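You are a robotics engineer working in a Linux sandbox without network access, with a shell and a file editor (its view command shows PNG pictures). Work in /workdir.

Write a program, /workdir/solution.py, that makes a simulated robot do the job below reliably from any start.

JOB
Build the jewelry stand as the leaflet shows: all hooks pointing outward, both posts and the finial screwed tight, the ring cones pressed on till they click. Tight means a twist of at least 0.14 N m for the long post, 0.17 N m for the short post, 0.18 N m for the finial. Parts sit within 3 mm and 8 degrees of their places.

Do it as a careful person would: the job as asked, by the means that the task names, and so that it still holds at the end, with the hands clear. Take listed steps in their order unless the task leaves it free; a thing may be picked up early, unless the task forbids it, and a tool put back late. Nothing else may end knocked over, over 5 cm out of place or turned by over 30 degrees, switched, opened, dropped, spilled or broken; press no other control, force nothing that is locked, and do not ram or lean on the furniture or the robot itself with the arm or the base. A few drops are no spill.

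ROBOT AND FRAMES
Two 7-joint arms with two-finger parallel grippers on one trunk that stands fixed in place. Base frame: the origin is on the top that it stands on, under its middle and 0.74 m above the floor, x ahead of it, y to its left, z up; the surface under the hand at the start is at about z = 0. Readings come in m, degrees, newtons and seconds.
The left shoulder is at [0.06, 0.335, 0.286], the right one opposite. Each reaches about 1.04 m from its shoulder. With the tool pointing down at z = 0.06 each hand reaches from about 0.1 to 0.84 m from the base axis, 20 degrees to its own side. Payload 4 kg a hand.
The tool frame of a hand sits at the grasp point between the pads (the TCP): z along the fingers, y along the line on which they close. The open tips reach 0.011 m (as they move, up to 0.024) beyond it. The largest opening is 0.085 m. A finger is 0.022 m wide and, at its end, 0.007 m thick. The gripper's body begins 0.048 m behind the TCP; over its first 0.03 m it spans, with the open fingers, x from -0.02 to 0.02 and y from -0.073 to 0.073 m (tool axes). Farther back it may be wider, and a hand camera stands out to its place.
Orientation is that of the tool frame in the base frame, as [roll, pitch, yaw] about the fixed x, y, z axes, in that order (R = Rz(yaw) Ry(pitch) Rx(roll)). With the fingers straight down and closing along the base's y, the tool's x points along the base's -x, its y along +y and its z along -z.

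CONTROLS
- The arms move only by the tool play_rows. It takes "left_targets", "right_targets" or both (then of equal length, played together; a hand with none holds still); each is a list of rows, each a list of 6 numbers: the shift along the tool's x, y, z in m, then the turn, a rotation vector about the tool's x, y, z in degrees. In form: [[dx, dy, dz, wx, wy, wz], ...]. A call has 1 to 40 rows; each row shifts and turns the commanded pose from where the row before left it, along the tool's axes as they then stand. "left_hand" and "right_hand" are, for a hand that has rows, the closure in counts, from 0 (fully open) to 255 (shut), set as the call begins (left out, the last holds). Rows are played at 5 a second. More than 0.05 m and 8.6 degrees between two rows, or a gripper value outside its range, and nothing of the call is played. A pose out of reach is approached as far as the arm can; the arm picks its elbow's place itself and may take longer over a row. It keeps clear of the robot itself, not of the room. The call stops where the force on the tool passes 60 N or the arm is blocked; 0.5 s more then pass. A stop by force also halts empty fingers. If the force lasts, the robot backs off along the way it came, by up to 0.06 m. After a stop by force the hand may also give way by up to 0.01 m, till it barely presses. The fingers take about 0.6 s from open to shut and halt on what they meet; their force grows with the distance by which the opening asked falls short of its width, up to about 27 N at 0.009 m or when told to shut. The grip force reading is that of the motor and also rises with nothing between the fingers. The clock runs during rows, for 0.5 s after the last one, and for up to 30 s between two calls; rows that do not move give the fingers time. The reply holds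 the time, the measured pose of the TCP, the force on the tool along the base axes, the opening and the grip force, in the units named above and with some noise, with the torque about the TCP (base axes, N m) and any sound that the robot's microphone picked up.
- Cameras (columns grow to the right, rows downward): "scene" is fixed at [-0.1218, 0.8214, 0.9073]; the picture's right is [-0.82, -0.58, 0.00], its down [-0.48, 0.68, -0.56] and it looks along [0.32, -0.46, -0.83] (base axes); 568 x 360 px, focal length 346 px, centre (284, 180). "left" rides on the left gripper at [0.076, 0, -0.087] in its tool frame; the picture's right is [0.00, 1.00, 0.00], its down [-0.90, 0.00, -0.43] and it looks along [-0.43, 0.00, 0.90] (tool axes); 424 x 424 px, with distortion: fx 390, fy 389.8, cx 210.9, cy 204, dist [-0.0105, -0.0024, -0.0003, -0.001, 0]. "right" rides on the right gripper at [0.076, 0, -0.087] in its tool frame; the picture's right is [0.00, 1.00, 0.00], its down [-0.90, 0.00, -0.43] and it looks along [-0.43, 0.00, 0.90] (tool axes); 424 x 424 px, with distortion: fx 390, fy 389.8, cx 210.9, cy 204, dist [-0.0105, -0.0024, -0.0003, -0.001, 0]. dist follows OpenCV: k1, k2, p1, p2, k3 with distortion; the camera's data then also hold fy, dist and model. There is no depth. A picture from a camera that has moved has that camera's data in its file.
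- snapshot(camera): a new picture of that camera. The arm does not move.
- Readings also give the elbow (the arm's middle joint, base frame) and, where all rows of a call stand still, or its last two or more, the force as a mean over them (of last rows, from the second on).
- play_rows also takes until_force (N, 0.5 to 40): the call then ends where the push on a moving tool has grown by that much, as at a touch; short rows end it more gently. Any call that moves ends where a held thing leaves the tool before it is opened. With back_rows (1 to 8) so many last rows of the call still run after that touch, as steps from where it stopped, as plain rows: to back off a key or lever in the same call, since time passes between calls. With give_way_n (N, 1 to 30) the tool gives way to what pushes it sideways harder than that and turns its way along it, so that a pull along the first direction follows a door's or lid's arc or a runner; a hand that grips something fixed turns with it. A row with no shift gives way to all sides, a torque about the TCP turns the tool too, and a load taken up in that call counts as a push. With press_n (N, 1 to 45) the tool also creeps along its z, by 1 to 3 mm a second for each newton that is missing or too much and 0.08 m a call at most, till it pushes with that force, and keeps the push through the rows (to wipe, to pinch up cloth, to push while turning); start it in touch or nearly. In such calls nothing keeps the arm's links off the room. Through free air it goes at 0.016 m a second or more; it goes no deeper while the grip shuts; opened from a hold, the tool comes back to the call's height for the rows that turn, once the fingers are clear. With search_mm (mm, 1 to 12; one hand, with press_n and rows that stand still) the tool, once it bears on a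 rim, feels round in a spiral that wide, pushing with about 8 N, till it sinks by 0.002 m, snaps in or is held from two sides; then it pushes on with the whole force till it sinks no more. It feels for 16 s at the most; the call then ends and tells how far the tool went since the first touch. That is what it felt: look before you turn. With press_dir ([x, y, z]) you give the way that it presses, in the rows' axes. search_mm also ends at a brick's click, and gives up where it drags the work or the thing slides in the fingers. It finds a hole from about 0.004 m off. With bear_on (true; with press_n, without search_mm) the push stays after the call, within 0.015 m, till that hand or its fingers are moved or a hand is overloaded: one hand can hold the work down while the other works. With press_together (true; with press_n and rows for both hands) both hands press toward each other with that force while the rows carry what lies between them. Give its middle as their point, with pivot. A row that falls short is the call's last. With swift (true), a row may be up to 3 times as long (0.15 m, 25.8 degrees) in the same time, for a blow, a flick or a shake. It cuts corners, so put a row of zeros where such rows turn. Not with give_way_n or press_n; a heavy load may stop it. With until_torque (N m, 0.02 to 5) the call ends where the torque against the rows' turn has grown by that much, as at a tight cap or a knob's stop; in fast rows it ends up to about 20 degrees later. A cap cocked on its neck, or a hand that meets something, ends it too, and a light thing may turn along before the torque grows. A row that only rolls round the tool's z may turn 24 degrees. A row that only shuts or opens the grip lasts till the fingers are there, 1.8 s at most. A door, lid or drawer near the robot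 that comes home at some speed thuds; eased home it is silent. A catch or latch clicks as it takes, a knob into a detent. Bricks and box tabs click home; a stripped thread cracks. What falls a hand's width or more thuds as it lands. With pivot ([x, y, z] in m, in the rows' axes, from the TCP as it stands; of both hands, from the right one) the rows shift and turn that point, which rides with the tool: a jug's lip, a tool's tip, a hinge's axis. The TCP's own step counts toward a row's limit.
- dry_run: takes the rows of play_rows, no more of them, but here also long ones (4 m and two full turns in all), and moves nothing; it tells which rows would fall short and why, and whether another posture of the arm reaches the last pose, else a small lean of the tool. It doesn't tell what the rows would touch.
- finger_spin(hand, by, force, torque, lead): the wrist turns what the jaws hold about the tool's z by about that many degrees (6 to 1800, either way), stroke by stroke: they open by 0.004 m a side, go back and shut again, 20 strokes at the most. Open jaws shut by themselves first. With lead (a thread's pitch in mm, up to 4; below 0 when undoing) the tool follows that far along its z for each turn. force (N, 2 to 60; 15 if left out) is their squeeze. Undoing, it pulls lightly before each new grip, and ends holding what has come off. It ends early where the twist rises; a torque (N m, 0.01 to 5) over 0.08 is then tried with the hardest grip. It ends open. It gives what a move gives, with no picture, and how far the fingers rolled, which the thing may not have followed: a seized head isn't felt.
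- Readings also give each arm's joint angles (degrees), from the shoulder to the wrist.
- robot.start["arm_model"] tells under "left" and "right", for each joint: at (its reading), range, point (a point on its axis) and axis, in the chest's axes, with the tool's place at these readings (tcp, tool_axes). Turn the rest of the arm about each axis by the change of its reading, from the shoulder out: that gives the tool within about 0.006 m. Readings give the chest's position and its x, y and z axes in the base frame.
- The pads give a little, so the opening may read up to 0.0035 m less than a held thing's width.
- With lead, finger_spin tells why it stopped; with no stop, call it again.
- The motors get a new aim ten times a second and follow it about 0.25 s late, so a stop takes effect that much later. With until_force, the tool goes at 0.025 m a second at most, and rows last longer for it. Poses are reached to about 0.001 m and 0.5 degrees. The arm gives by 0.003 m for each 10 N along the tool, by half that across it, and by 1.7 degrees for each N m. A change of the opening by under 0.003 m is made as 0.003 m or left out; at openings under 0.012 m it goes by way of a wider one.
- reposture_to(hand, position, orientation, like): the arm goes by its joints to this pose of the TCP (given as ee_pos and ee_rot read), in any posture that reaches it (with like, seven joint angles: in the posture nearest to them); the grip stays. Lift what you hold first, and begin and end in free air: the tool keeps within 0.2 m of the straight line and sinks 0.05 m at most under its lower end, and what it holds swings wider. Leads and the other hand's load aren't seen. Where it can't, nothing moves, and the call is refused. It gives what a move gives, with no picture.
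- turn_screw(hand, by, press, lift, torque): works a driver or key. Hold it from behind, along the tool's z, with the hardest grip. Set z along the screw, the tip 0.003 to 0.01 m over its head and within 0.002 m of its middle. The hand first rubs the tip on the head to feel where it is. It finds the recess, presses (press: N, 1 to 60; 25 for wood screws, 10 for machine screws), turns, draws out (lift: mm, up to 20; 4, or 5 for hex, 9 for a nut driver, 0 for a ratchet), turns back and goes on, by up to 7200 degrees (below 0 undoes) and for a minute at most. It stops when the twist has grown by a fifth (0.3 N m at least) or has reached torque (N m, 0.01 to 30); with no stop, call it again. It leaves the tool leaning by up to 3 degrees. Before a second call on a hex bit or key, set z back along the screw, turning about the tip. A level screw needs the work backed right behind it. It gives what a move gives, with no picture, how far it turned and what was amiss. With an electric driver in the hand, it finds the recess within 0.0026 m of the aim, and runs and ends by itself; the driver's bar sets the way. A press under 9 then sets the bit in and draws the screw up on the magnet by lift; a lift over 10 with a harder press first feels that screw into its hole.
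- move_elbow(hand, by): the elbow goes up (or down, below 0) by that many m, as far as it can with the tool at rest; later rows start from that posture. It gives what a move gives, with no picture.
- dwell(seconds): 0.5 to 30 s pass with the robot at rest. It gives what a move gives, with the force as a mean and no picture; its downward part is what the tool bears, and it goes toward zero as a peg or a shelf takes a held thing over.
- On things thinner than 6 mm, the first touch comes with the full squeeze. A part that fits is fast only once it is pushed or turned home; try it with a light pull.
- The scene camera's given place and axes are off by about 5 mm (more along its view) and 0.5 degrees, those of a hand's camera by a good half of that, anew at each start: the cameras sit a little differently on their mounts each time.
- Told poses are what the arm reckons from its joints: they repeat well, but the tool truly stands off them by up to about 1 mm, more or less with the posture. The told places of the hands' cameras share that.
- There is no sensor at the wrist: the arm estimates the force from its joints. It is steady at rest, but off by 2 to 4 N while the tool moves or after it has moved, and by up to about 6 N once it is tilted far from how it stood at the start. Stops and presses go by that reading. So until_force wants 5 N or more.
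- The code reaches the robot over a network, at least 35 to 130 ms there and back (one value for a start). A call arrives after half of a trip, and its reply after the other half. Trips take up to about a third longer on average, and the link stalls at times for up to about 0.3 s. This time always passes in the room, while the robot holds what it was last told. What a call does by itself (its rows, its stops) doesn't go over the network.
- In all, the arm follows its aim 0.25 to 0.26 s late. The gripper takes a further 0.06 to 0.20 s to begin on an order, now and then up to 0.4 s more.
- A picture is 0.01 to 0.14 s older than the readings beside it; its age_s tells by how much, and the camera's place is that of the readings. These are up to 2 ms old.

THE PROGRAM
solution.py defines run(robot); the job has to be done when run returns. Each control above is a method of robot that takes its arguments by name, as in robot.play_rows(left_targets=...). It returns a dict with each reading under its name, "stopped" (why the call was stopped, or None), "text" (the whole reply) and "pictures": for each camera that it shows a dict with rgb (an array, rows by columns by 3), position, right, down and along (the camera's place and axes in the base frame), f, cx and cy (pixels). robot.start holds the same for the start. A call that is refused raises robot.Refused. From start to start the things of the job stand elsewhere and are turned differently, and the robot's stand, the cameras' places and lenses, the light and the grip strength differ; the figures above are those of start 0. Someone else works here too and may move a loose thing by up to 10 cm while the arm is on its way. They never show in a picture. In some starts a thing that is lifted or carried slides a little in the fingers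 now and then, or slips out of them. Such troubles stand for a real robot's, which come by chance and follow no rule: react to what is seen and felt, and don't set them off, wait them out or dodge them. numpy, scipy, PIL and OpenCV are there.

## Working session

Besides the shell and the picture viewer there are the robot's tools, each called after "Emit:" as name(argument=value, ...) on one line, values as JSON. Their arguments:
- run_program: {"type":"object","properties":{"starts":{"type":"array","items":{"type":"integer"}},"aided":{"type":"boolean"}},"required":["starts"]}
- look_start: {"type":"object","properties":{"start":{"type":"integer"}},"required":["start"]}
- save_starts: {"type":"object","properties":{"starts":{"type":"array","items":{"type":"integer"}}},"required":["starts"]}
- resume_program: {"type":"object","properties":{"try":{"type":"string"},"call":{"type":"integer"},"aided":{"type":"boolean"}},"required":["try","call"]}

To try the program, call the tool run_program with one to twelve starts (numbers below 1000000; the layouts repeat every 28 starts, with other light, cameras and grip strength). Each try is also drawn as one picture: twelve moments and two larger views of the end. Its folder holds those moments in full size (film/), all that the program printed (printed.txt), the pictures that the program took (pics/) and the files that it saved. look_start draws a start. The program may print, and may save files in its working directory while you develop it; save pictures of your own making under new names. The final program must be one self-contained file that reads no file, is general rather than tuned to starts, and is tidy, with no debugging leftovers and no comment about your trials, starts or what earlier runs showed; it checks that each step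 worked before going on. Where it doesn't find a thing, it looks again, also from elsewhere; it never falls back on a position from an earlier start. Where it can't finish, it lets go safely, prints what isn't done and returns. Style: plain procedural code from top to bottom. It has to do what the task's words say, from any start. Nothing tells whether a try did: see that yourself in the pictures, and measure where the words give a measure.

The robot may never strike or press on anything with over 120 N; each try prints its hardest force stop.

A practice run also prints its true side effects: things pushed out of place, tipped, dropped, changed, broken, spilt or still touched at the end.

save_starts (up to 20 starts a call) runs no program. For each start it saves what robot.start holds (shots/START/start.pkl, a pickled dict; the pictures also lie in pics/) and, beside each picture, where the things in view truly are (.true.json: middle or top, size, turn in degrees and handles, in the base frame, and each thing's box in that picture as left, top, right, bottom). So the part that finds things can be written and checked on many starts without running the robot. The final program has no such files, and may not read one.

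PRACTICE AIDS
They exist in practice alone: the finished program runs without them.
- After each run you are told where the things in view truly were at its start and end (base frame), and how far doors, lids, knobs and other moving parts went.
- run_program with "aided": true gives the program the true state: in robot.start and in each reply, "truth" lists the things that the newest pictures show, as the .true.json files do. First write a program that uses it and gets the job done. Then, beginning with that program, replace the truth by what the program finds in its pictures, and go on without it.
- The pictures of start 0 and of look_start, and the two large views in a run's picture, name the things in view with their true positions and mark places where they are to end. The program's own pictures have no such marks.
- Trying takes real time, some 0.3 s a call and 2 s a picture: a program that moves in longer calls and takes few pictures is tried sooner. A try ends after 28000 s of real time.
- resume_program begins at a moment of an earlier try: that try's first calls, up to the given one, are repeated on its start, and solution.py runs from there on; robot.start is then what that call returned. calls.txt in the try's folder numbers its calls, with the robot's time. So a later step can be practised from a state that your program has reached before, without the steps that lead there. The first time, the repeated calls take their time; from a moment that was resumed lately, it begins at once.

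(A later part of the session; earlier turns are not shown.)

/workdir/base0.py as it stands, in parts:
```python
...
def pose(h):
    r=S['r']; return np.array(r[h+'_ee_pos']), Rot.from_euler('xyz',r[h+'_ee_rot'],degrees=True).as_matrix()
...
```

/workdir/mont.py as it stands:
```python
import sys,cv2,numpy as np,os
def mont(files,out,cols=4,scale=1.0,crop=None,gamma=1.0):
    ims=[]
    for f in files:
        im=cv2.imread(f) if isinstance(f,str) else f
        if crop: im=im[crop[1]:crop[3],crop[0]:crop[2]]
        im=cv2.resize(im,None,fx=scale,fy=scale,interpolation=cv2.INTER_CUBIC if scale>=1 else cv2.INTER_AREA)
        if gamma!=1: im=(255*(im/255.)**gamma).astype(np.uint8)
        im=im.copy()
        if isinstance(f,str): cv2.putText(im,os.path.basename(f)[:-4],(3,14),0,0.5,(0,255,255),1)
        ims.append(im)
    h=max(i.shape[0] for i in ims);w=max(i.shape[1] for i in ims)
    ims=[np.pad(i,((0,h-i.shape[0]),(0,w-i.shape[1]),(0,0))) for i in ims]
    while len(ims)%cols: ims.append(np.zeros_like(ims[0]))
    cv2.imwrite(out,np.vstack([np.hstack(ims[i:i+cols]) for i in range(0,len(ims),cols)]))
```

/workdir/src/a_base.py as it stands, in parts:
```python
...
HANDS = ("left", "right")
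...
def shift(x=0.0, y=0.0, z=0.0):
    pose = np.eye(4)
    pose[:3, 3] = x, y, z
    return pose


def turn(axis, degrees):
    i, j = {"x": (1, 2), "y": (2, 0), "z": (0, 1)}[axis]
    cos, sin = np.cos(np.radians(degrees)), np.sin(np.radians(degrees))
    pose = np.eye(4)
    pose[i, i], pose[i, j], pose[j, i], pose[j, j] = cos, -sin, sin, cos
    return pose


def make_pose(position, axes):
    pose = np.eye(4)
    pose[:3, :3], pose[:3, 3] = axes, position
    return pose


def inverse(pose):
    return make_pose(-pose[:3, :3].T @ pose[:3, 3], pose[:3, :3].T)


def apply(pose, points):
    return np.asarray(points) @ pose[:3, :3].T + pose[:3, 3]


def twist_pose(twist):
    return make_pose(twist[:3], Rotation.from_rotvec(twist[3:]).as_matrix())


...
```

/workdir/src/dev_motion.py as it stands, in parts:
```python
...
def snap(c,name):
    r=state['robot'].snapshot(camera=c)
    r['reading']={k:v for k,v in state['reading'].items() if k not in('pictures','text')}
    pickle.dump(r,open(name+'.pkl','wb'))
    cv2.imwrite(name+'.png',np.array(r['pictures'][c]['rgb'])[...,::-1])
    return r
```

View /workdir/tmp/a.png

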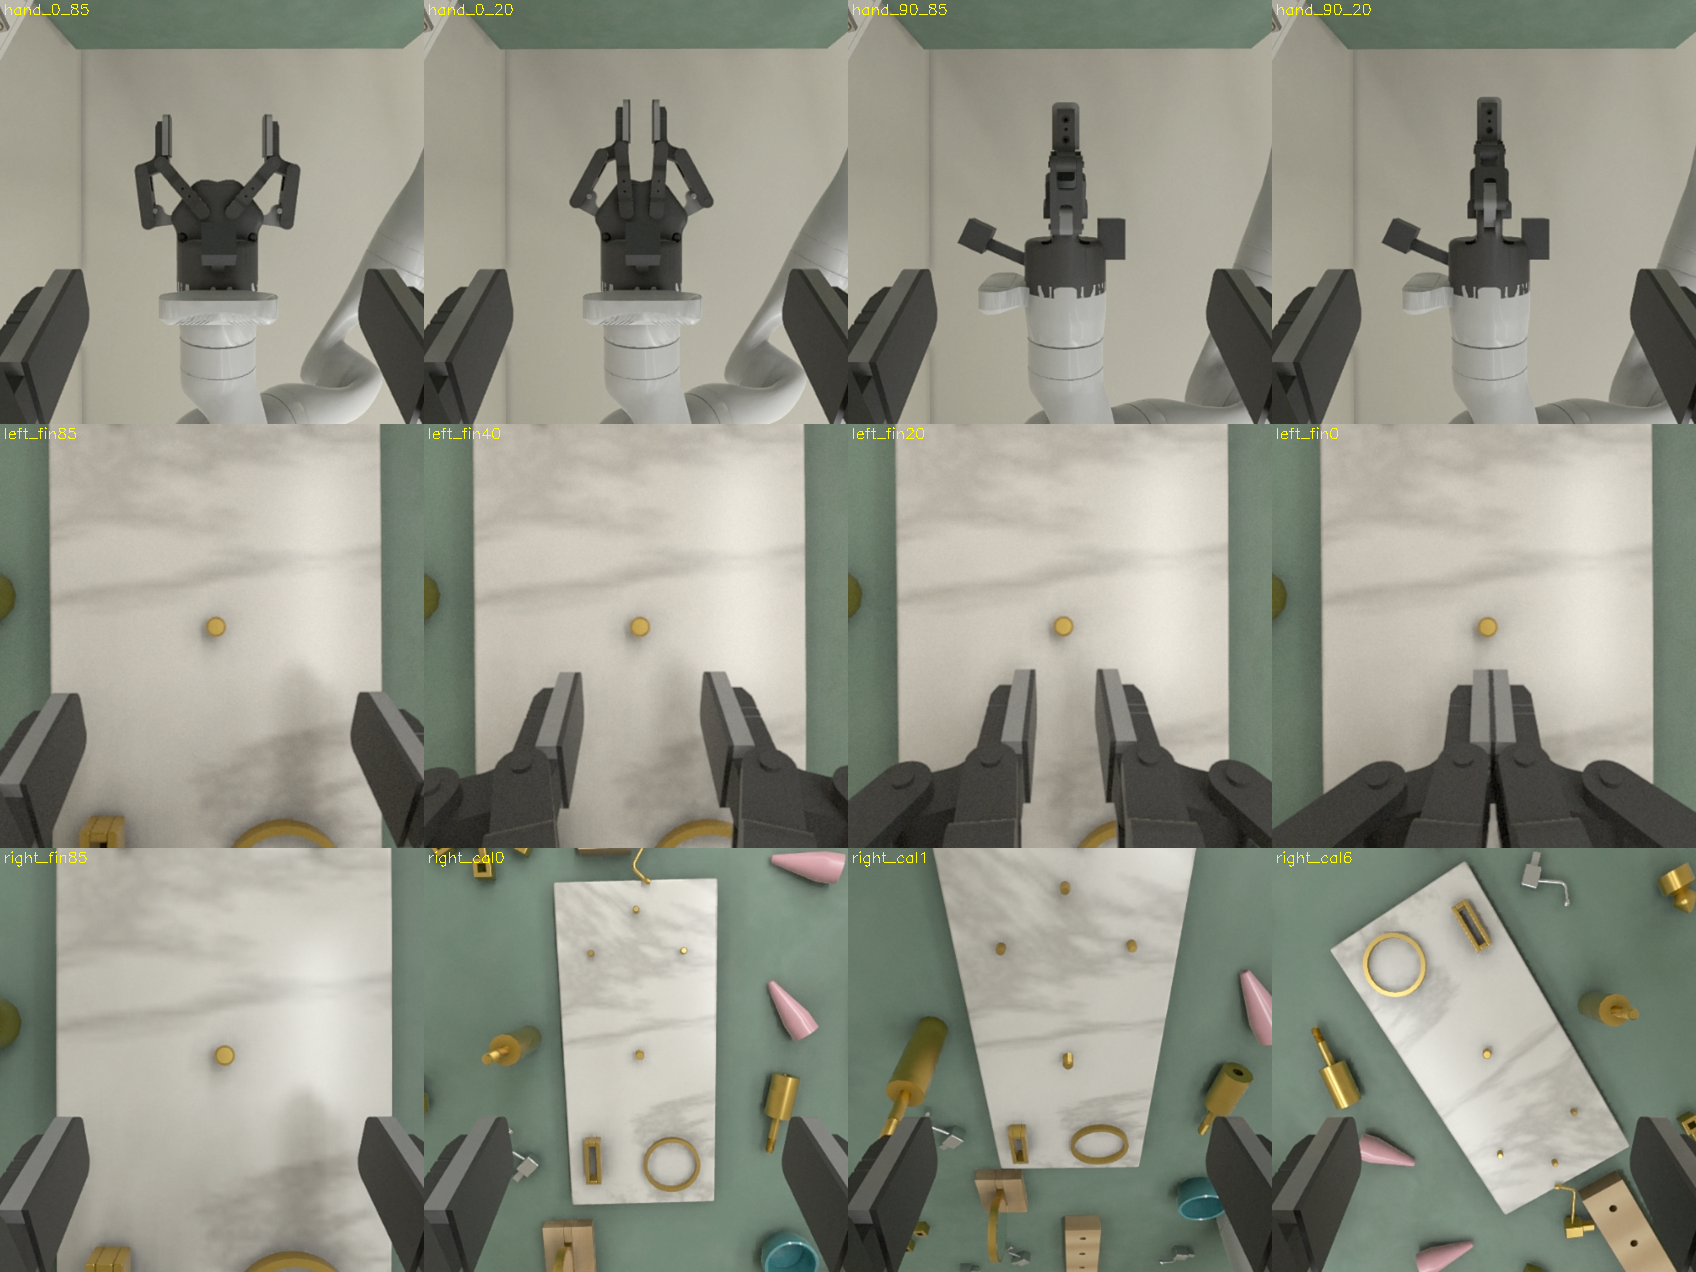

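```bash
cd /workdir; cat > devvis.py <<'EOF'
exec(open('/workdir/src/a_base.py').read())
import pickle,glob
from scipy.optimize import least_squares
from mont import mont
np.set_printoptions(precision=4,suppress=True,linewidth=160)
def box(x0,x1,y0,y1,z0,z1): return np.array([[x,y,z] for x in (x0,x1) for y in (y0,y1) for z in (z0,z1)])/1000
def lathe(*prof,at=(0,0),n=24):
    a=np.arange(n)*2*np.pi/n
    return np.vstack([np.c_[at[0]+r*np.cos(a),at[1]+r*np.sin(a),np.full(n,z)] for z,r in prof])/1000
def wire(p,q,r,n=8):
    d=np.array([q[0]-p[0],0,q[1]-p[1]],float);L=np.linalg.norm(d)
    return apply(shift(p[0]/1000,0,p[1]/1000)@turn('y',np.degrees(np.arctan2(d[0],d[2]))),lathe((0,r),(L,r),n=n))
def load(path,cam=None):
    r=pickle.load(open(path,'rb'));h=list(r['pictures'])[0];p=r['pictures'][h]
    K=np.array([[p['f'],0,p['cx']],[0,p['fy'],p['cy']],[0,0,1]])
    rgb=cv2.undistort(np.array(p['rgb']),K,np.array(p['dist'])).astype(np.float32)
    ax=Rotation.from_matrix(np.array([p['right'],p['down'],p['along']]).T).as_matrix()
    v=dict(rgb=rgb,K=K,told=make_pose(p['position'],ax),hand=h,path=path)
    v['cam']=v['told']@(np.eye(4) if cam is None else cam[h])
    if 'reading' in r:
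        g=r['reading'];v['tool']=make_pose(g[h+'_ee_pos'],Rotation.from_euler('xyz',g[h+'_ee_rot'],degrees=True).as_matrix());v['w']=g[h+'_gripper_width']
    s=cv2.GaussianBlur(rgb,(0,0),0.7)+3
    ch=np.log(s[...,[0,2]]/s[...,1:2]);g=(ch[...,0]<-0.12)&(ch[...,0]>-0.35)&(s[...,1]>30)
    v['ch']=ch-np.median(ch[g],0);v['lum']=s[...,1]/np.median(s[...,1][g])
    return v
def project(v,P,cam=None):
    q=apply(inverse(v['cam'] if cam is None else cam),P)
    return q[:,:2]/q[:,2:]*[v['K'][0,0],v['K'][1,1]]+v['K'][:2,2]
def ramp(x,a,b): return np.clip((x-a)/(b-a),0,1).astype(np.float32)
def prob(v,k):
    a,b=v['ch'][...,0],v['ch'][...,1]
    if k=='brass': return ramp(b,-0.1,-0.45)
    if k=='white': return ramp(a,0.04,0.16)*ramp(b,-0.2,-0.05)
    if k=='any': return ramp(np.hypot(a,b),0.05,0.2)
    if k=='dark': return ramp(v['lum'],1.1,0.7)
def sample(img,uv): return cv2.remap(img,uv[...,0].astype(np.float32),uv[...,1].astype(np.float32),cv2.INTER_LINEAR,borderMode=cv2.BORDER_REPLICATE)
def outline(solids,v,cam=None,spacing=2.5,hide=()):
    mask=np.zeros((424*2,424*2),np.uint8);out=[];off=0
    for s in hide: cv2.fillConvexPoly(mask,np.round((cv2.convexHull(project(v,s,cam).astype(np.float32))*2+.5)*16).astype(np.int32),1,shift=4)
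    for s in solids:
        f=project(v,s,cam);a=cv2.convexHull(f.astype(np.float32),returnPoints=False).ravel();b=np.roll(a,-1)
        cv2.fillConvexPoly(mask,np.round((f[a]*2+.5)*16).astype(np.int32),1,shift=4)
        e=f[b]-f[a];L=np.linalg.norm(e,axis=1)+1e-9;c=np.r_[0,np.cumsum(L)]
        u=np.arange(spacing/2,c[-1],spacing);i=np.searchsorted(c,u)-1;t=(u-c[i])/L[i]
        out.append(np.c_[a[i]+off,b[i]+off,t,e[i,1]/L[i],-e[i,0]/L[i]]);off+=len(s)
    o=np.vstack(out);V=np.vstack(solids);a,b,t,n=o[:,0].astype(int),o[:,1].astype(int),o[:,2:3],o[:,3:]
    uv=project(v,V[a]*(1-t)+V[b]*t,cam);ok=((uv>5)&(uv<418)).all(1)
    for d in (1.5,3):
        p=np.clip(np.round((uv+d*n)*2+.5).astype(int),0,847);ok&=mask[p[:,1],p[:,0]]==0
    return a[ok],b[ok],t[ok],n[ok],uv[ok]
def edges(v,pr,uv,n,reach):
    s=np.arange(-reach-3,reach+3.01,0.5);P=uv[:,None]+s[None,:,None]*n[:,None]
    p=sample(pr,P);c=np.cumsum(np.c_[np.zeros(len(p)),p],1)
    k=np.arange(6,len(s)-6);sc=((c[:,k]-c[:,k-5])-(c[:,k+6]-c[:,k+1]))/5
    j=np.argmax(sc*(1-0.3*(s[k]/reach)**2),1);d=s[k][j];w=sc[np.arange(len(j)),j]
    s2=np.arange(-3,3.01,0.5);col=sample(v['rgb'],uv[:,None]+(d[:,None]+s2)[...,None]*n[:,None])
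    dc=col[:,:3].mean(1)-col[:,-3:].mean(1);g=np.maximum(np.einsum('nsc,nc->ns',col[:,:-2]-col[:,2:],dc),0)**2+1e-9
    return d+(g*s2[1:-1]).sum(1)/g.sum(1),np.where(w>0.25,1.,0)
def adjust(x0,sights,prior,reaches=(12,8,5,3,2,2),verbose=True):
    """sights: list of (view, colour, solids(x), cam(x), hide(x))"""
    x=np.array(x0,float);x0=x.copy();prior=np.array(prior,float)
    for R in reaches:
        D=[]
        for v,k,sf,cf,hf in sights:
            a,b,t,n,uv=outline(sf(x),v,cf(x),hide=hf(x) if hf else ())
            if len(a)==0: D.append(None);continue
            d,w=edges(v,prob(v,k),uv,n,R);m=w>0;D.append((a[m],b[m],t[m],n[m],(uv+d[:,None]*n)[m]))
        def res(x,parts=False):
            o=[]
            for (v,k,sf,cf,hf),d in zip(sights,D):
                if d is None or len(d[0])==0: o.append(np.zeros(0));continue
                a,b,t,n,e=d;V=np.vstack(sf(x));o.append(((project(v,V[a]*(1-t)+V[b]*t,cf(x))-e)*n).sum(1))
            return o if parts else np.concatenate(o)
        for it in range(3):
            r=res(x);J=np.array([(res(x+np.eye(len(x))[i]*prior[i]*1e-3)-r)/1e-3 for i in range(len(x))]).T
            w=1/(1+(r/max(0.5,R/4))**2)
            x=x+prior*np.linalg.solve(J.T@(J*w[:,None])+np.eye(len(x))*2,-J.T@(w*r)-2*(x-x0)/prior)
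    if verbose: print('res',[ (round(float(np.median(np.abs(o))),2)) if len(o) else None for o in res(x,True)])
    return x
def show(sights,x,out,zoom=3,size=140,cols=4):
    ims=[];byv={}
    for s in sights: byv.setdefault(id(s[0]),[]).append(s)
    for ss in byv.values():
        v=ss[0][0];uv=np.vstack([outline(sf(x),v,cf(x),spacing=2)[4] for v,k,sf,cf,hf in ss])
        if not len(uv):continue
        o=np.clip(((uv.min(0)+uv.max(0))/2-size/2).astype(int),0,424-size)
        im=cv2.resize((255*(v['rgb'][o[1]:o[1]+size,o[0]:o[0]+size,::-1]/255)**.7).astype(np.uint8),None,fx=zoom,fy=zoom,interpolation=cv2.INTER_CUBIC)
        for p in ((uv-o+.5)*zoom-.5).round().astype(int): cv2.circle(im,tuple(map(int,p)),0,(0,0,255),1)
        ims.append(im)
    if out: mont(ims,out,cols)
    return ims
EOF
cat > t2.py <<'EOF'
from devvis import *
CAL={}
for s,c in ((6,(0.29,0.05)),(22,(0.29,0.05)),(11,(0.31,-0.055))):
  for h in HANDS:
    V=[load(p) for p in sorted(glob.glob(f'runs/007_start{s}/{h}_cal*.pkl'))]
    if s==6: print(np.array([ (inverse(v['tool'])@v['told'])[:3,3] for v in V[:6]]).T*1000)
    sf=lambda x:[apply(shift(x[6],x[7],x[9])@turn('z',x[8]),box(-150,150,-70,70,0,x[10]))]
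    S=[(v,'white',sf,lambda x,v=v:v['told']@twist_pose(x[:6]),None) for v in V]
    x=adjust([0]*6+[*c,-90,0,19],S,[.005]*3+[.01]*3+[.01,.01,1,.002,3],verbose=s==6)
    print(s,h,x[:3]*1000,np.degrees(x[3:6]),x[6:8]*1000,x[8],x[9]*1000,x[10]);CAL[s,h]=x
pickle.dump(CAL,open('tmp/cal.pkl','wb'))
EOF
time python3 t2.py
```

```text
[[ 75.5625  75.1326  75.3725  75.0164  75.3056  75.1917]
 [ -1.0637  -0.8231  -0.7801  -0.9634  -0.7722  -0.6486]
 [-86.6768 -87.5282 -86.9099 -86.8873 -86.9361 -86.9966]]
res [0.45, 0.14, 0.28, 0.2, 0.11, 0.3, 0.14, 0.18, 0.15, 0.14, 0.16, 0.1, 0.2, 0.18]
6 left [-2.5732 -3.9724  1.6672] [ 0.098   0.1107 -0.409 ] [290.5762  49.8377] -89.2460533135936 1.0346777672380096 15.782557749397645
[[ 76.1263  76.1152  76.0014  76.0742  76.043   76.0722]
 [  1.5128   1.8161   1.7639   1.8385   1.962    1.6556]
 [-86.9173 -86.9298 -86.8322 -87.2258 -86.9274 -86.8817]]
res [0.11, 0.11, 0.23, 0.17, 0.11, 0.21, 0.19, 0.12, 0.08, 0.24, 0.14, 0.15, 0.15, 0.22]
6 right [-2.1516 -0.3363  3.3236] [-0.1608 -0.2912 -0.0139] [289.9918  50.2758] -89.90661152427072 1.8625671064359879 15.38400381679058
22 left [-1.6247 -1.7567 -2.6342] [-0.2345  0.076   0.2912] [290.1252  49.2903] -90.10307356629365 1.136048093578971 15.813483291499114
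22 right [-4.8635 -0.5632  0.2391] [-0.0996 -0.186   0.1258] [289.6268  50.4183] -90.0599865682977 1.410362124900704 15.692381545564812
11 left [ 0.2458 -1.4241 -2.9954] [-0.1422  0.017  -0.0391] [309.1301 -53.8353] -89.95769547388048 1.7266249145840864 15.970968105124985
11 right [ 0.265   1.2888 -1.2641] [ 0.205  -0.3224  0.1738] [309.8313 -54.843 ] -90.30916365870723 2.4695490496792214 15.453317531624366
real	0m2.649s
user	0m2.674s
sys	0m0.205s
```

```bash
cd /workdir; cat > t3.py <<'EOF'
from devvis import *
CAL=pickle.load(open('tmp/cal.pkl','rb'))
def tipz(w): return 11+np.sqrt(57.5**2-(w/2-5.6)**2)-44
ims=[]
for s,h,w in [(22,'left',85),(22,'left',40),(6,'left',60),(11,'right',20)]:
    v=load(f'runs/007_start{s}/{h}_fin{w}.pkl');v['cam']=v['told']@twist_pose(CAL[s,h][:6]);W=v['w']*1000
    im=cv2.resize((255*(v['rgb'][230:424,:,::-1]/255)**.6).astype(np.uint8),None,fx=4,fy=4,interpolation=cv2.INTER_CUBIC)
    for sg in(1,-1):
        B=apply(v['tool'],box(-11,11,sg*W/2,sg*(W/2+7),tipz(W)-37.5,tipz(W)))
        uv=((project(v,B)-[0,230]+.5)*4-.5).astype(int)
        for p in uv: cv2.circle(im,tuple(map(int,p)),2,(0,0,255),-1)
    ims.append(im)
mont(ims[:2],'tmp/a.png',1)
EOF
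python3 t3.py
```

```text
(no output)
```

View /workdir/tmp/a.png

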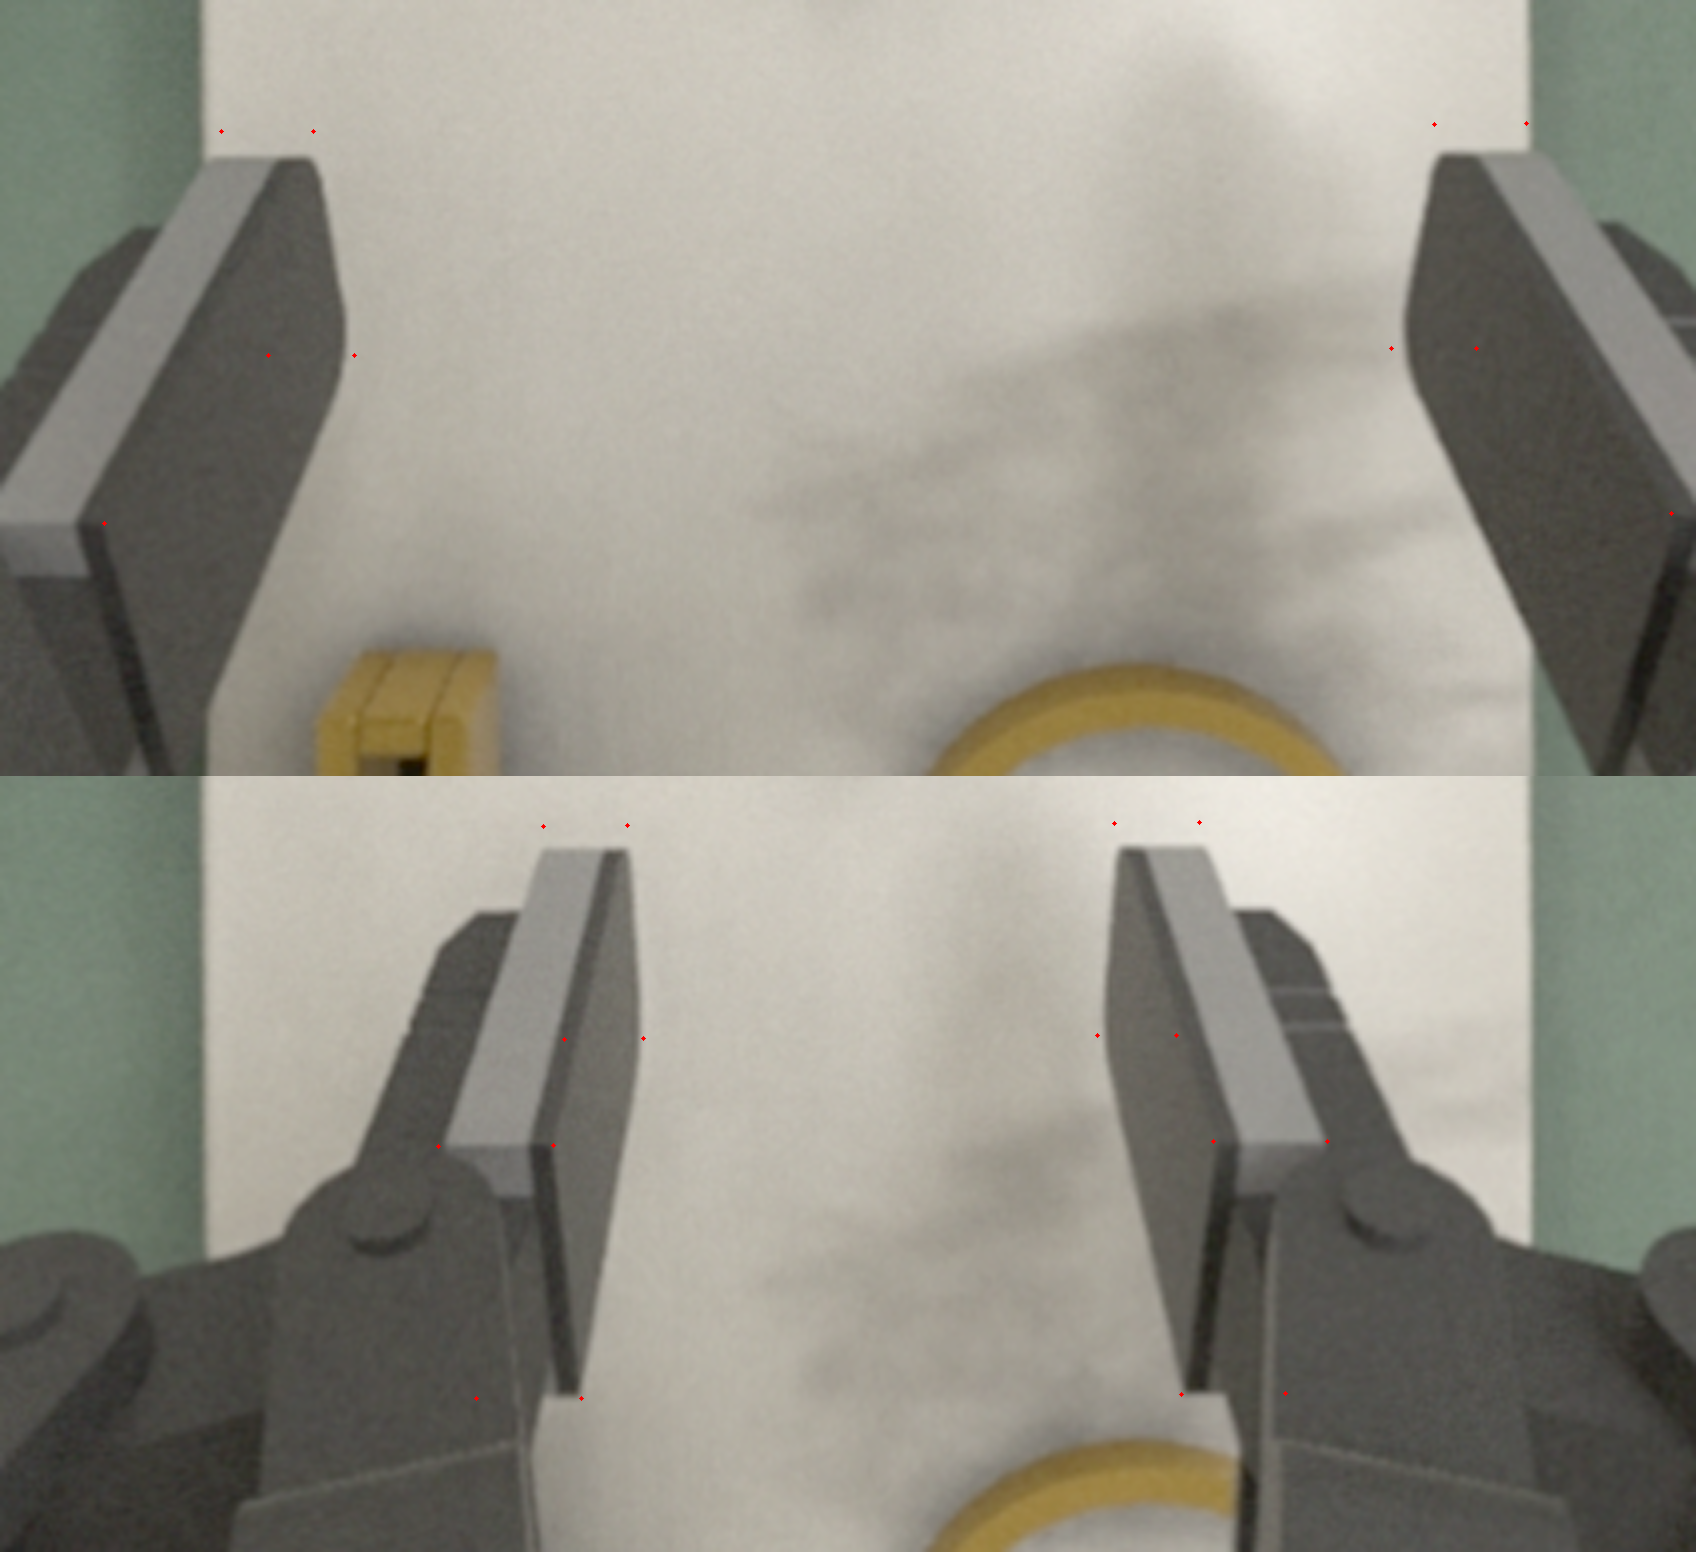

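```bash
cd /workdir; cat > t4.py <<'EOF'
from devvis import *
CAL=pickle.load(open('tmp/cal.pkl','rb'))
def tipz(w): return 11+np.sqrt(57.5**2-(w/2-5.6)**2)-44
def pads(W,g):
    dz,r,hw,dw,th=g
    a=np.radians([0,22,45,68,90]);t=tipz(W)+dz
    xz=[(s*(hw-r+r*np.cos(b)),t-r+r*np.sin(b)) for s in(1,-1) for b in a]+[(hw,t-37.5),(-hw,t-37.5)]
    return [np.array([[x,sg*y,z] for x,z in xz for y in (W/2+dw,W/2+dw+th)])/1000 for sg in(1,-1)]
def backs(W):
    t=tipz(W)
    return [box(-8,9,sg*(W/2+5),sg*(W/2+14),t-40,t-5) for sg in(1,-1)]+[box(-14,14,sg*(W/2+2),sg*(W/2+30),t-70,t-36) for sg in(1,-1)]
import devvis
op=devvis.prob
def prob2(v,k):
    if k=='fin':
        m=np.median(v['lum'][100:200,150:270]);return ramp(v['lum']/m,0.8,0.55)
    return op(v,k)
devvis.prob=prob2
keys=list(CAL);M={};FV={};SV={}
for s,h in keys:
    SV[s,h]=[load(p) for p in sorted(glob.glob(f'runs/007_start{s}/{h}_cal*.pkl'))]
    FV[s,h]=[load(f'runs/007_start{s}/{h}_fin{w}.pkl') for w in(85,60,40,20)]
M={h:np.mean([inverse(v['tool'])@v['told'] for s in(6,22,11) for v in SV[s,h]+FV[s,h]],0) for h in HANDS}
for h in HANDS: M[h][:3,:3]=Rotation.from_matrix(M[h][:3,:3]).as_matrix();print(M[h])
def fs(key,o,gf):
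    return [(v,'fin',lambda x,v=v:[apply(v['told']@inverse(M[key[1]]),p) for p in pads(v['w']*1000,gf(x))],lambda x,v=v:v['told']@twist_pose(x[o:o+6]),lambda x,v=v:[apply(v['told']@inverse(M[key[1]]),p) for p in backs(v['w']*1000)]) for v in FV[key]]
S=[];x0=[0,4.5,11,0,7,17.5];pr=[1,1,1,1,1,1]
for key in keys:
    o=len(x0);c=CAL[key];x0+=list(c[:9])+[0];pr+=[.005]*3+[.01]*3+[.01,.01,1,.0005]
    S+=fs(key,o,lambda x:x[:5])
    S+=[(v,'white',lambda x,o=o:[apply(shift(x[o+6],x[o+7],x[o+9])@turn('z',x[o+8]),box(-150,150,-70,70,1.5,x[5]))],lambda x,v=v,o=o:v['told']@twist_pose(x[o:o+6]),None) for v in SV[key]]
x=adjust(x0,S,pr,reaches=(4,3,2),verbose=False);print(x[:6]);g=x[:5]
for i,key in enumerate(keys):
    y=x[6+10*i:16+10*i];c=CAL[key]
    z=adjust(c[:6]*[1,1,1,0,0,0],fs(key,0,lambda x:g),[.004]*3+[.005]*3,reaches=(6,4,3,2),verbose=False)
    print(key,'slab',c[:3]*1000,np.degrees(c[3:6]),'\n   joint',y[:3]*1000,np.degrees(y[3:6]),y[6:8]*1000,y[8].round(2),(y[9]*1000).round(2),'\n   finger',z[:3]*1000,np.degrees(z[3:6]))
    CAL[key]=y
pickle.dump((CAL,M),open('tmp/cal2.pkl','wb'))
EOF
time python3 t4.py
```

```text
[[-0.0004 -0.9028 -0.4302  0.0753]
 [ 1.     -0.0004 -0.0002 -0.0008]
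 [ 0.     -0.4302  0.9028 -0.087 ]
 [ 0.      0.      0.      1.    ]]
[[-0.0003 -0.9028 -0.4301  0.0761]
 [ 1.     -0.0003 -0.0001  0.0017]
 [-0.     -0.4301  0.9028 -0.087 ]
 [ 0.      0.      0.      1.    ]]
[-0.6959  5.2718 11.0618  0.0969  6.4475 17.1817]
(6, 'left') slab [-2.5732 -3.9724  1.6672] [ 0.098   0.1107 -0.409 ] 
   joint [-0.4131 -4.1517  1.613 ] [ 0.0681 -0.223  -0.255 ] [290.5272  49.8521] -89.48 -0.36 
   finger [-0.3413 -4.3923  1.3636] [-0.0217 -0.1599 -0.0618]
(6, 'right') slab [-2.1516 -0.3363  3.3236] [-0.1608 -0.2912 -0.0139] 
   joint [-1.8427 -0.6676  3.3351] [-0.2083 -0.3404 -0.005 ] [289.9907  50.2789] -89.93 0.04 
   finger [-2.1081 -0.4186  3.2995] [-0.0803 -0.2217 -0.033 ]
(22, 'left') slab [-1.6247 -1.7567 -2.6342] [-0.2345  0.076   0.2912] 
   joint [-1.4812 -1.6095 -2.7045] [-0.217   0.0548  0.2426] [290.1272  49.2922] -90.06 -0.19 
   finger [-1.4392 -1.1914 -2.9373] [-0.0105  0.0227  0.1956]
(22, 'right') slab [-4.8635 -0.5632  0.2391] [-0.0996 -0.186   0.1258] 
   joint [-5.3612 -0.3122  0.0383] [-0.07   -0.1065  0.0756] [289.6259  50.428 ] -89.99 0.08 
   finger [-5.522  -0.3682 -0.0759] [-0.0958 -0.0586  0.0183]
(11, 'left') slab [ 0.2458 -1.4241 -2.9954] [-0.1422  0.017  -0.0391] 
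   joint [-1.3164 -1.4734 -2.5245] [-0.1343  0.2557 -0.0719] [309.1321 -53.859 ] -89.86 0.24 
   finger [-0.9944 -1.2028 -2.2893] [-0.0179  0.0988 -0.0717]
(11, 'right') slab [ 0.265   1.2888 -1.2641] [ 0.205  -0.3224  0.1738] 
   joint [-1.1743  0.2125 -0.8132] [ 0.0623 -0.0931  0.0206] [309.8107 -54.8494] -90.1 0.34 
   finger [-1.2932  0.21   -0.696 ] [ 0.0702 -0.1011 -0.1308]
real	0m6.204s
user	0m6.984s
sys	0m0.491s
```

```bash
cd /workdir; cat >> devvis.py <<'EOF'
def tipz(w): return 10.3+np.sqrt(57.5**2-(w/2-5.6)**2)-44
def pads(W):
    r,hw,dw,th=5.3,11.05,0.1,6.45
    a=np.radians([0,22,45,68,90]);t=tipz(W)
    xz=[(s*(hw-r+r*np.cos(b)),t-r+r*np.sin(b)) for s in(1,-1) for b in a]+[(hw,t-37),(-hw,t-37)]
    return [np.array([[x,sg*y,z] for x,z in xz for y in (W/2+dw,W/2+dw+th)])/1000 for sg in(1,-1)]
def backs(W):
    t=tipz(W)
    return [box(-8,9,sg*(W/2+5),sg*(W/2+14),t-40,t-5) for sg in(1,-1)]+[box(-14,14,sg*(W/2+2),sg*(W/2+30),t-70,t-36) for sg in(1,-1)]
_p=prob
def prob(v,k):
    if k=='finger': return ramp(v['ch'][...,0],0.04,0.16)*ramp(v['ch'][...,1],-0.3,-0.1)*ramp(v['lum'],1.7,1.3)
    if k=='pink': return ramp(v['ch'][...,0],0.15,0.4)*ramp(v['ch'][...,1],-0.05,0.05)
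    if k=='teal': return ramp(v['ch'][...,0],-0.03,-0.2)
    if k=='wood': return ramp(v['ch'][...,0],0.1,0.35)
    if k=='gold': return ramp(v['ch'][...,1],-0.35,-0.6)
    return _p(v,k)
MN=pickle.load(open('/workdir/tmp/cal2.pkl','rb'))[1]
def calib(V):
    h=V[0]['hand'];S=[]
    for v in V:
        T=v['told']@inverse(MN[h]);W=v.get('w',0.0853)*1000
        S.append((v,'finger',lambda x,T=T,W=W:[apply(T,p) for p in pads(W)],lambda x,v=v:v['told']@twist_pose(x),lambda x,T=T,W=W:[apply(T,p) for p in backs(W)]))
    x=adjust(np.zeros(6),S,[.004]*3+[.003]*3,reaches=(20,14,8,4,3,2),verbose=False)
    print(h,x[:3]*1000,np.degrees(x[3:]));return twist_pose(x)
EOF
cat > t5.py <<'EOF'
from devvis import *
d='runs/005_start0/'
C={'left':calib([load(d+n+'.pkl') for n in('hub4_0','shook_0','dish_0')]),'right':calib([load(d+n+'.pkl') for n in('finial_0','lhook_0','hub6_0')])}
pickle.dump(C,open('tmp/c0.pkl','wb'))
IM=[]
def go(name,names,col,shape,pose,x0,pr,size=140,zoom=3):
    V=[load(d+n+'.pkl',C) if isinstance(n,str) else n for n in names]
    S=[(v,col,lambda x:[apply(pose(x),s) for s in shape(x[4:])],lambda x,v=v:v['cam'],None) for v in V]
    x=adjust(x0,S,pr);print(name,x[:2]*1000,x[2:].round(2));IM.extend(show(S,x,None,zoom,size)[:2]);return x
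def hook(g):
    w,h,pw,pl,z0,bx,bz,tx,tz,r,kr=g
    return [box(-w,w,-w,w,0,h),box(-pw,pw,-pw,pw,-pl,0),wire((w,z0),(bx,bz),r),wire((bx,bz),(tx,tz),r),lathe((tz-kr,.3),(tz-.7*kr,.7*kr),(tz,kr),(tz+.7*kr,.7*kr),(tz+kr,.3),at=(tx,0),n=8)]
def lie(side): return lambda x:shift(x[0],x[1],x[3]/1000)@turn('z',x[2])@turn('x',90*side)
def init(c,yaw,side,mid):
    T=shift(*c)@turn('z',yaw)@turn('x',90*side)@shift(-mid[0],0,-mid[1]);return [T[0,3],T[1,3],yaw,7]
P=[.003,.003,3,.3]
go('shook',['shook_0','shook_1','shook_2'],'any',hook,lie(1),init((.338,.62,0),101,1,(.016,.0075))+[7,18,3.5,11,9,27,8,37,23,1.5,2.5],P+[1]*11)
go('lhook',['lhook_0','lhook_1','lhook_2','finial_0'],'brass',hook,lie(1),init((.39,-.033,0),-126,1,(.026,.0075))+[7,18,3.5,11,9,47,8,57,23,1.5,2.5],P+[1]*11)
ax=lambda x:shift(x[0],x[1],x[3]/1000)@turn('z',x[2])@turn('y',90)
go('spost',['spost_0','spost_1','spost_2','mirror_0','mirror_2'],'brass',lambda g:[lathe((0,g[0]),(g[1],g[0])),lathe((g[1],g[2]),(g[3],g[2]))],ax,[.476+.039*.358,.451-.039*.934,111,12.5,12.5,40,3.7,78],P+[1]*4,210,2)
go('finial',['finial_0','finial_1','finial_2','lhook_2'],'brass',lambda g:[lathe((0,g[0]),(g[1],g[0])),lathe((g[1],g[2]),(g[3],g[4])),lathe((g[3],g[4]),(g[5],g[6]),(g[7],g[8]),(g[9],g[10]))],ax,[.437+.019,.042,-176,12.5,12.5,15,9,20,5,25,8.5,30,7.5,38,1],P+[1]*11)
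go('cone',['cone_0','cone_1','cone_2'],'pink',lambda g:[lathe((0,g[1]),(g[2],g[1]),(g[3],g[4]),(g[5],g[6]))],lambda x:shift(x[0],x[1],x[3]/1000)@turn('z',x[2])@turn('y',x[4]),[.243+.02,.037+.0205,-134,14,101,11.5,15,54,4,57,2],[.003,.003,3,2]+[1]*7,210,2)
up=lambda x:shift(x[0],x[1],x[3]/1000)@turn('z',x[2])
go('lpost',['lpost_1','hub6_0','hub6_1','finial_2'],'brass',lambda g:[lathe((0,g[0]),(g[1],g[0])),lathe((g[1],g[2]),(g[3],g[2]))],up,[.472,.167,0,0,12.5,70,3.7,108],P+[1]*4,210,2)
def hub(n):
    return lambda g:[lathe((0,g[0]),(g[1],g[0]))]+[apply(turn('z',360/n*i),s) for i in range(n) for s in (box(g[2]-g[3],g[2]+g[3],-g[3],g[3],0,g[4]),box(10,g[2]-g[3],-g[5],g[5],g[6],g[7]))]
go('hub4',['hub4_0','hub4_1','hub4_2','shook_1'],'brass',hub(4),up,[.47,.625,163,0,12.5,26,40,7.5,13,3,3,9],P+[1]*8,280,1.5)
go('hub6',['hub6_0','hub6_1','lpost_1'],'brass',hub(6),up,[.46,.276,-48,0,12.5,26,40,7.5,13,3,3,9],P+[1]*8,210,2)
go('dish',['dish_0','dish_1'],'teal',lambda g:[lathe((0,g[0]),(g[1],g[2]),(g[3],g[4]),(26,g[5]))],up,[.158,.748,0,0,20,8,23,18,26,27],P+[2]*6,210,2)
mont(IM,'tmp/a.png')
EOF
python3 t5.py
```

```text
left [-0.2224  0.05    3.4546] [ 0.0209 -0.1093 -0.0343]
right [-0.9714  0.8858 -6.667 ] [-0.0615  0.0745  0.0209]
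res [0.43, 0.48, 0.76]
shook [335.7526 603.4942] [102.07   7.71   6.46  17.63   2.99  11.64   9.66  29.71   6.75  36.71  22.41   0.82   2.51]
res [0.61, 0.59, 0.38, 0.57]
lhook [410.2665 -16.1782] [-125.01    7.43    6.67   17.25    3.3    12.06    9.66   49.93    6.66   56.27   22.79    0.99    3.05]
res [0.23, 0.33, 0.75, 0.96, 0.94]
spost [491.2027 414.5272] [111.07  12.92  12.22  40.21   3.58  78.13]
res [0.29, 0.49, 0.38, 0.23]
finial [456.4872  42.4041] [-176.54   13.66   13.14   15.86    9.85   19.79    6.02   25.77    9.88   30.17    8.3    38.29    1.67]
res [0.18, 0.24, 0.15]
cone [263.3671  57.0166] [-134.43   13.93  100.46   12.08   15.48   54.03    3.79   57.64    2.55]
res [0.28, 0.81, 0.51, 0.38]
lpost [472.3875 166.7986] [ -0.16  -0.11  12.03  70.61   3.83 107.83]
res [0.4, 0.24, 0.34, 0.86]
hub4 [471.0238 625.4414] [163.46   0.53  13.01  26.2   40.21   7.28  12.97   2.87   2.58   8.73]
res [0.28, 0.2, 0.34]
hub6 [460.7164 275.9342] [-48.07   0.03  13.03  26.11  39.98   7.33  12.78   2.72   2.12   8.7 ]
res [1.82, 0.43]
dish [158.0506 749.2513] [-0.1   0.04 21.61  7.74 24.42 17.69 26.24 27.45]
```

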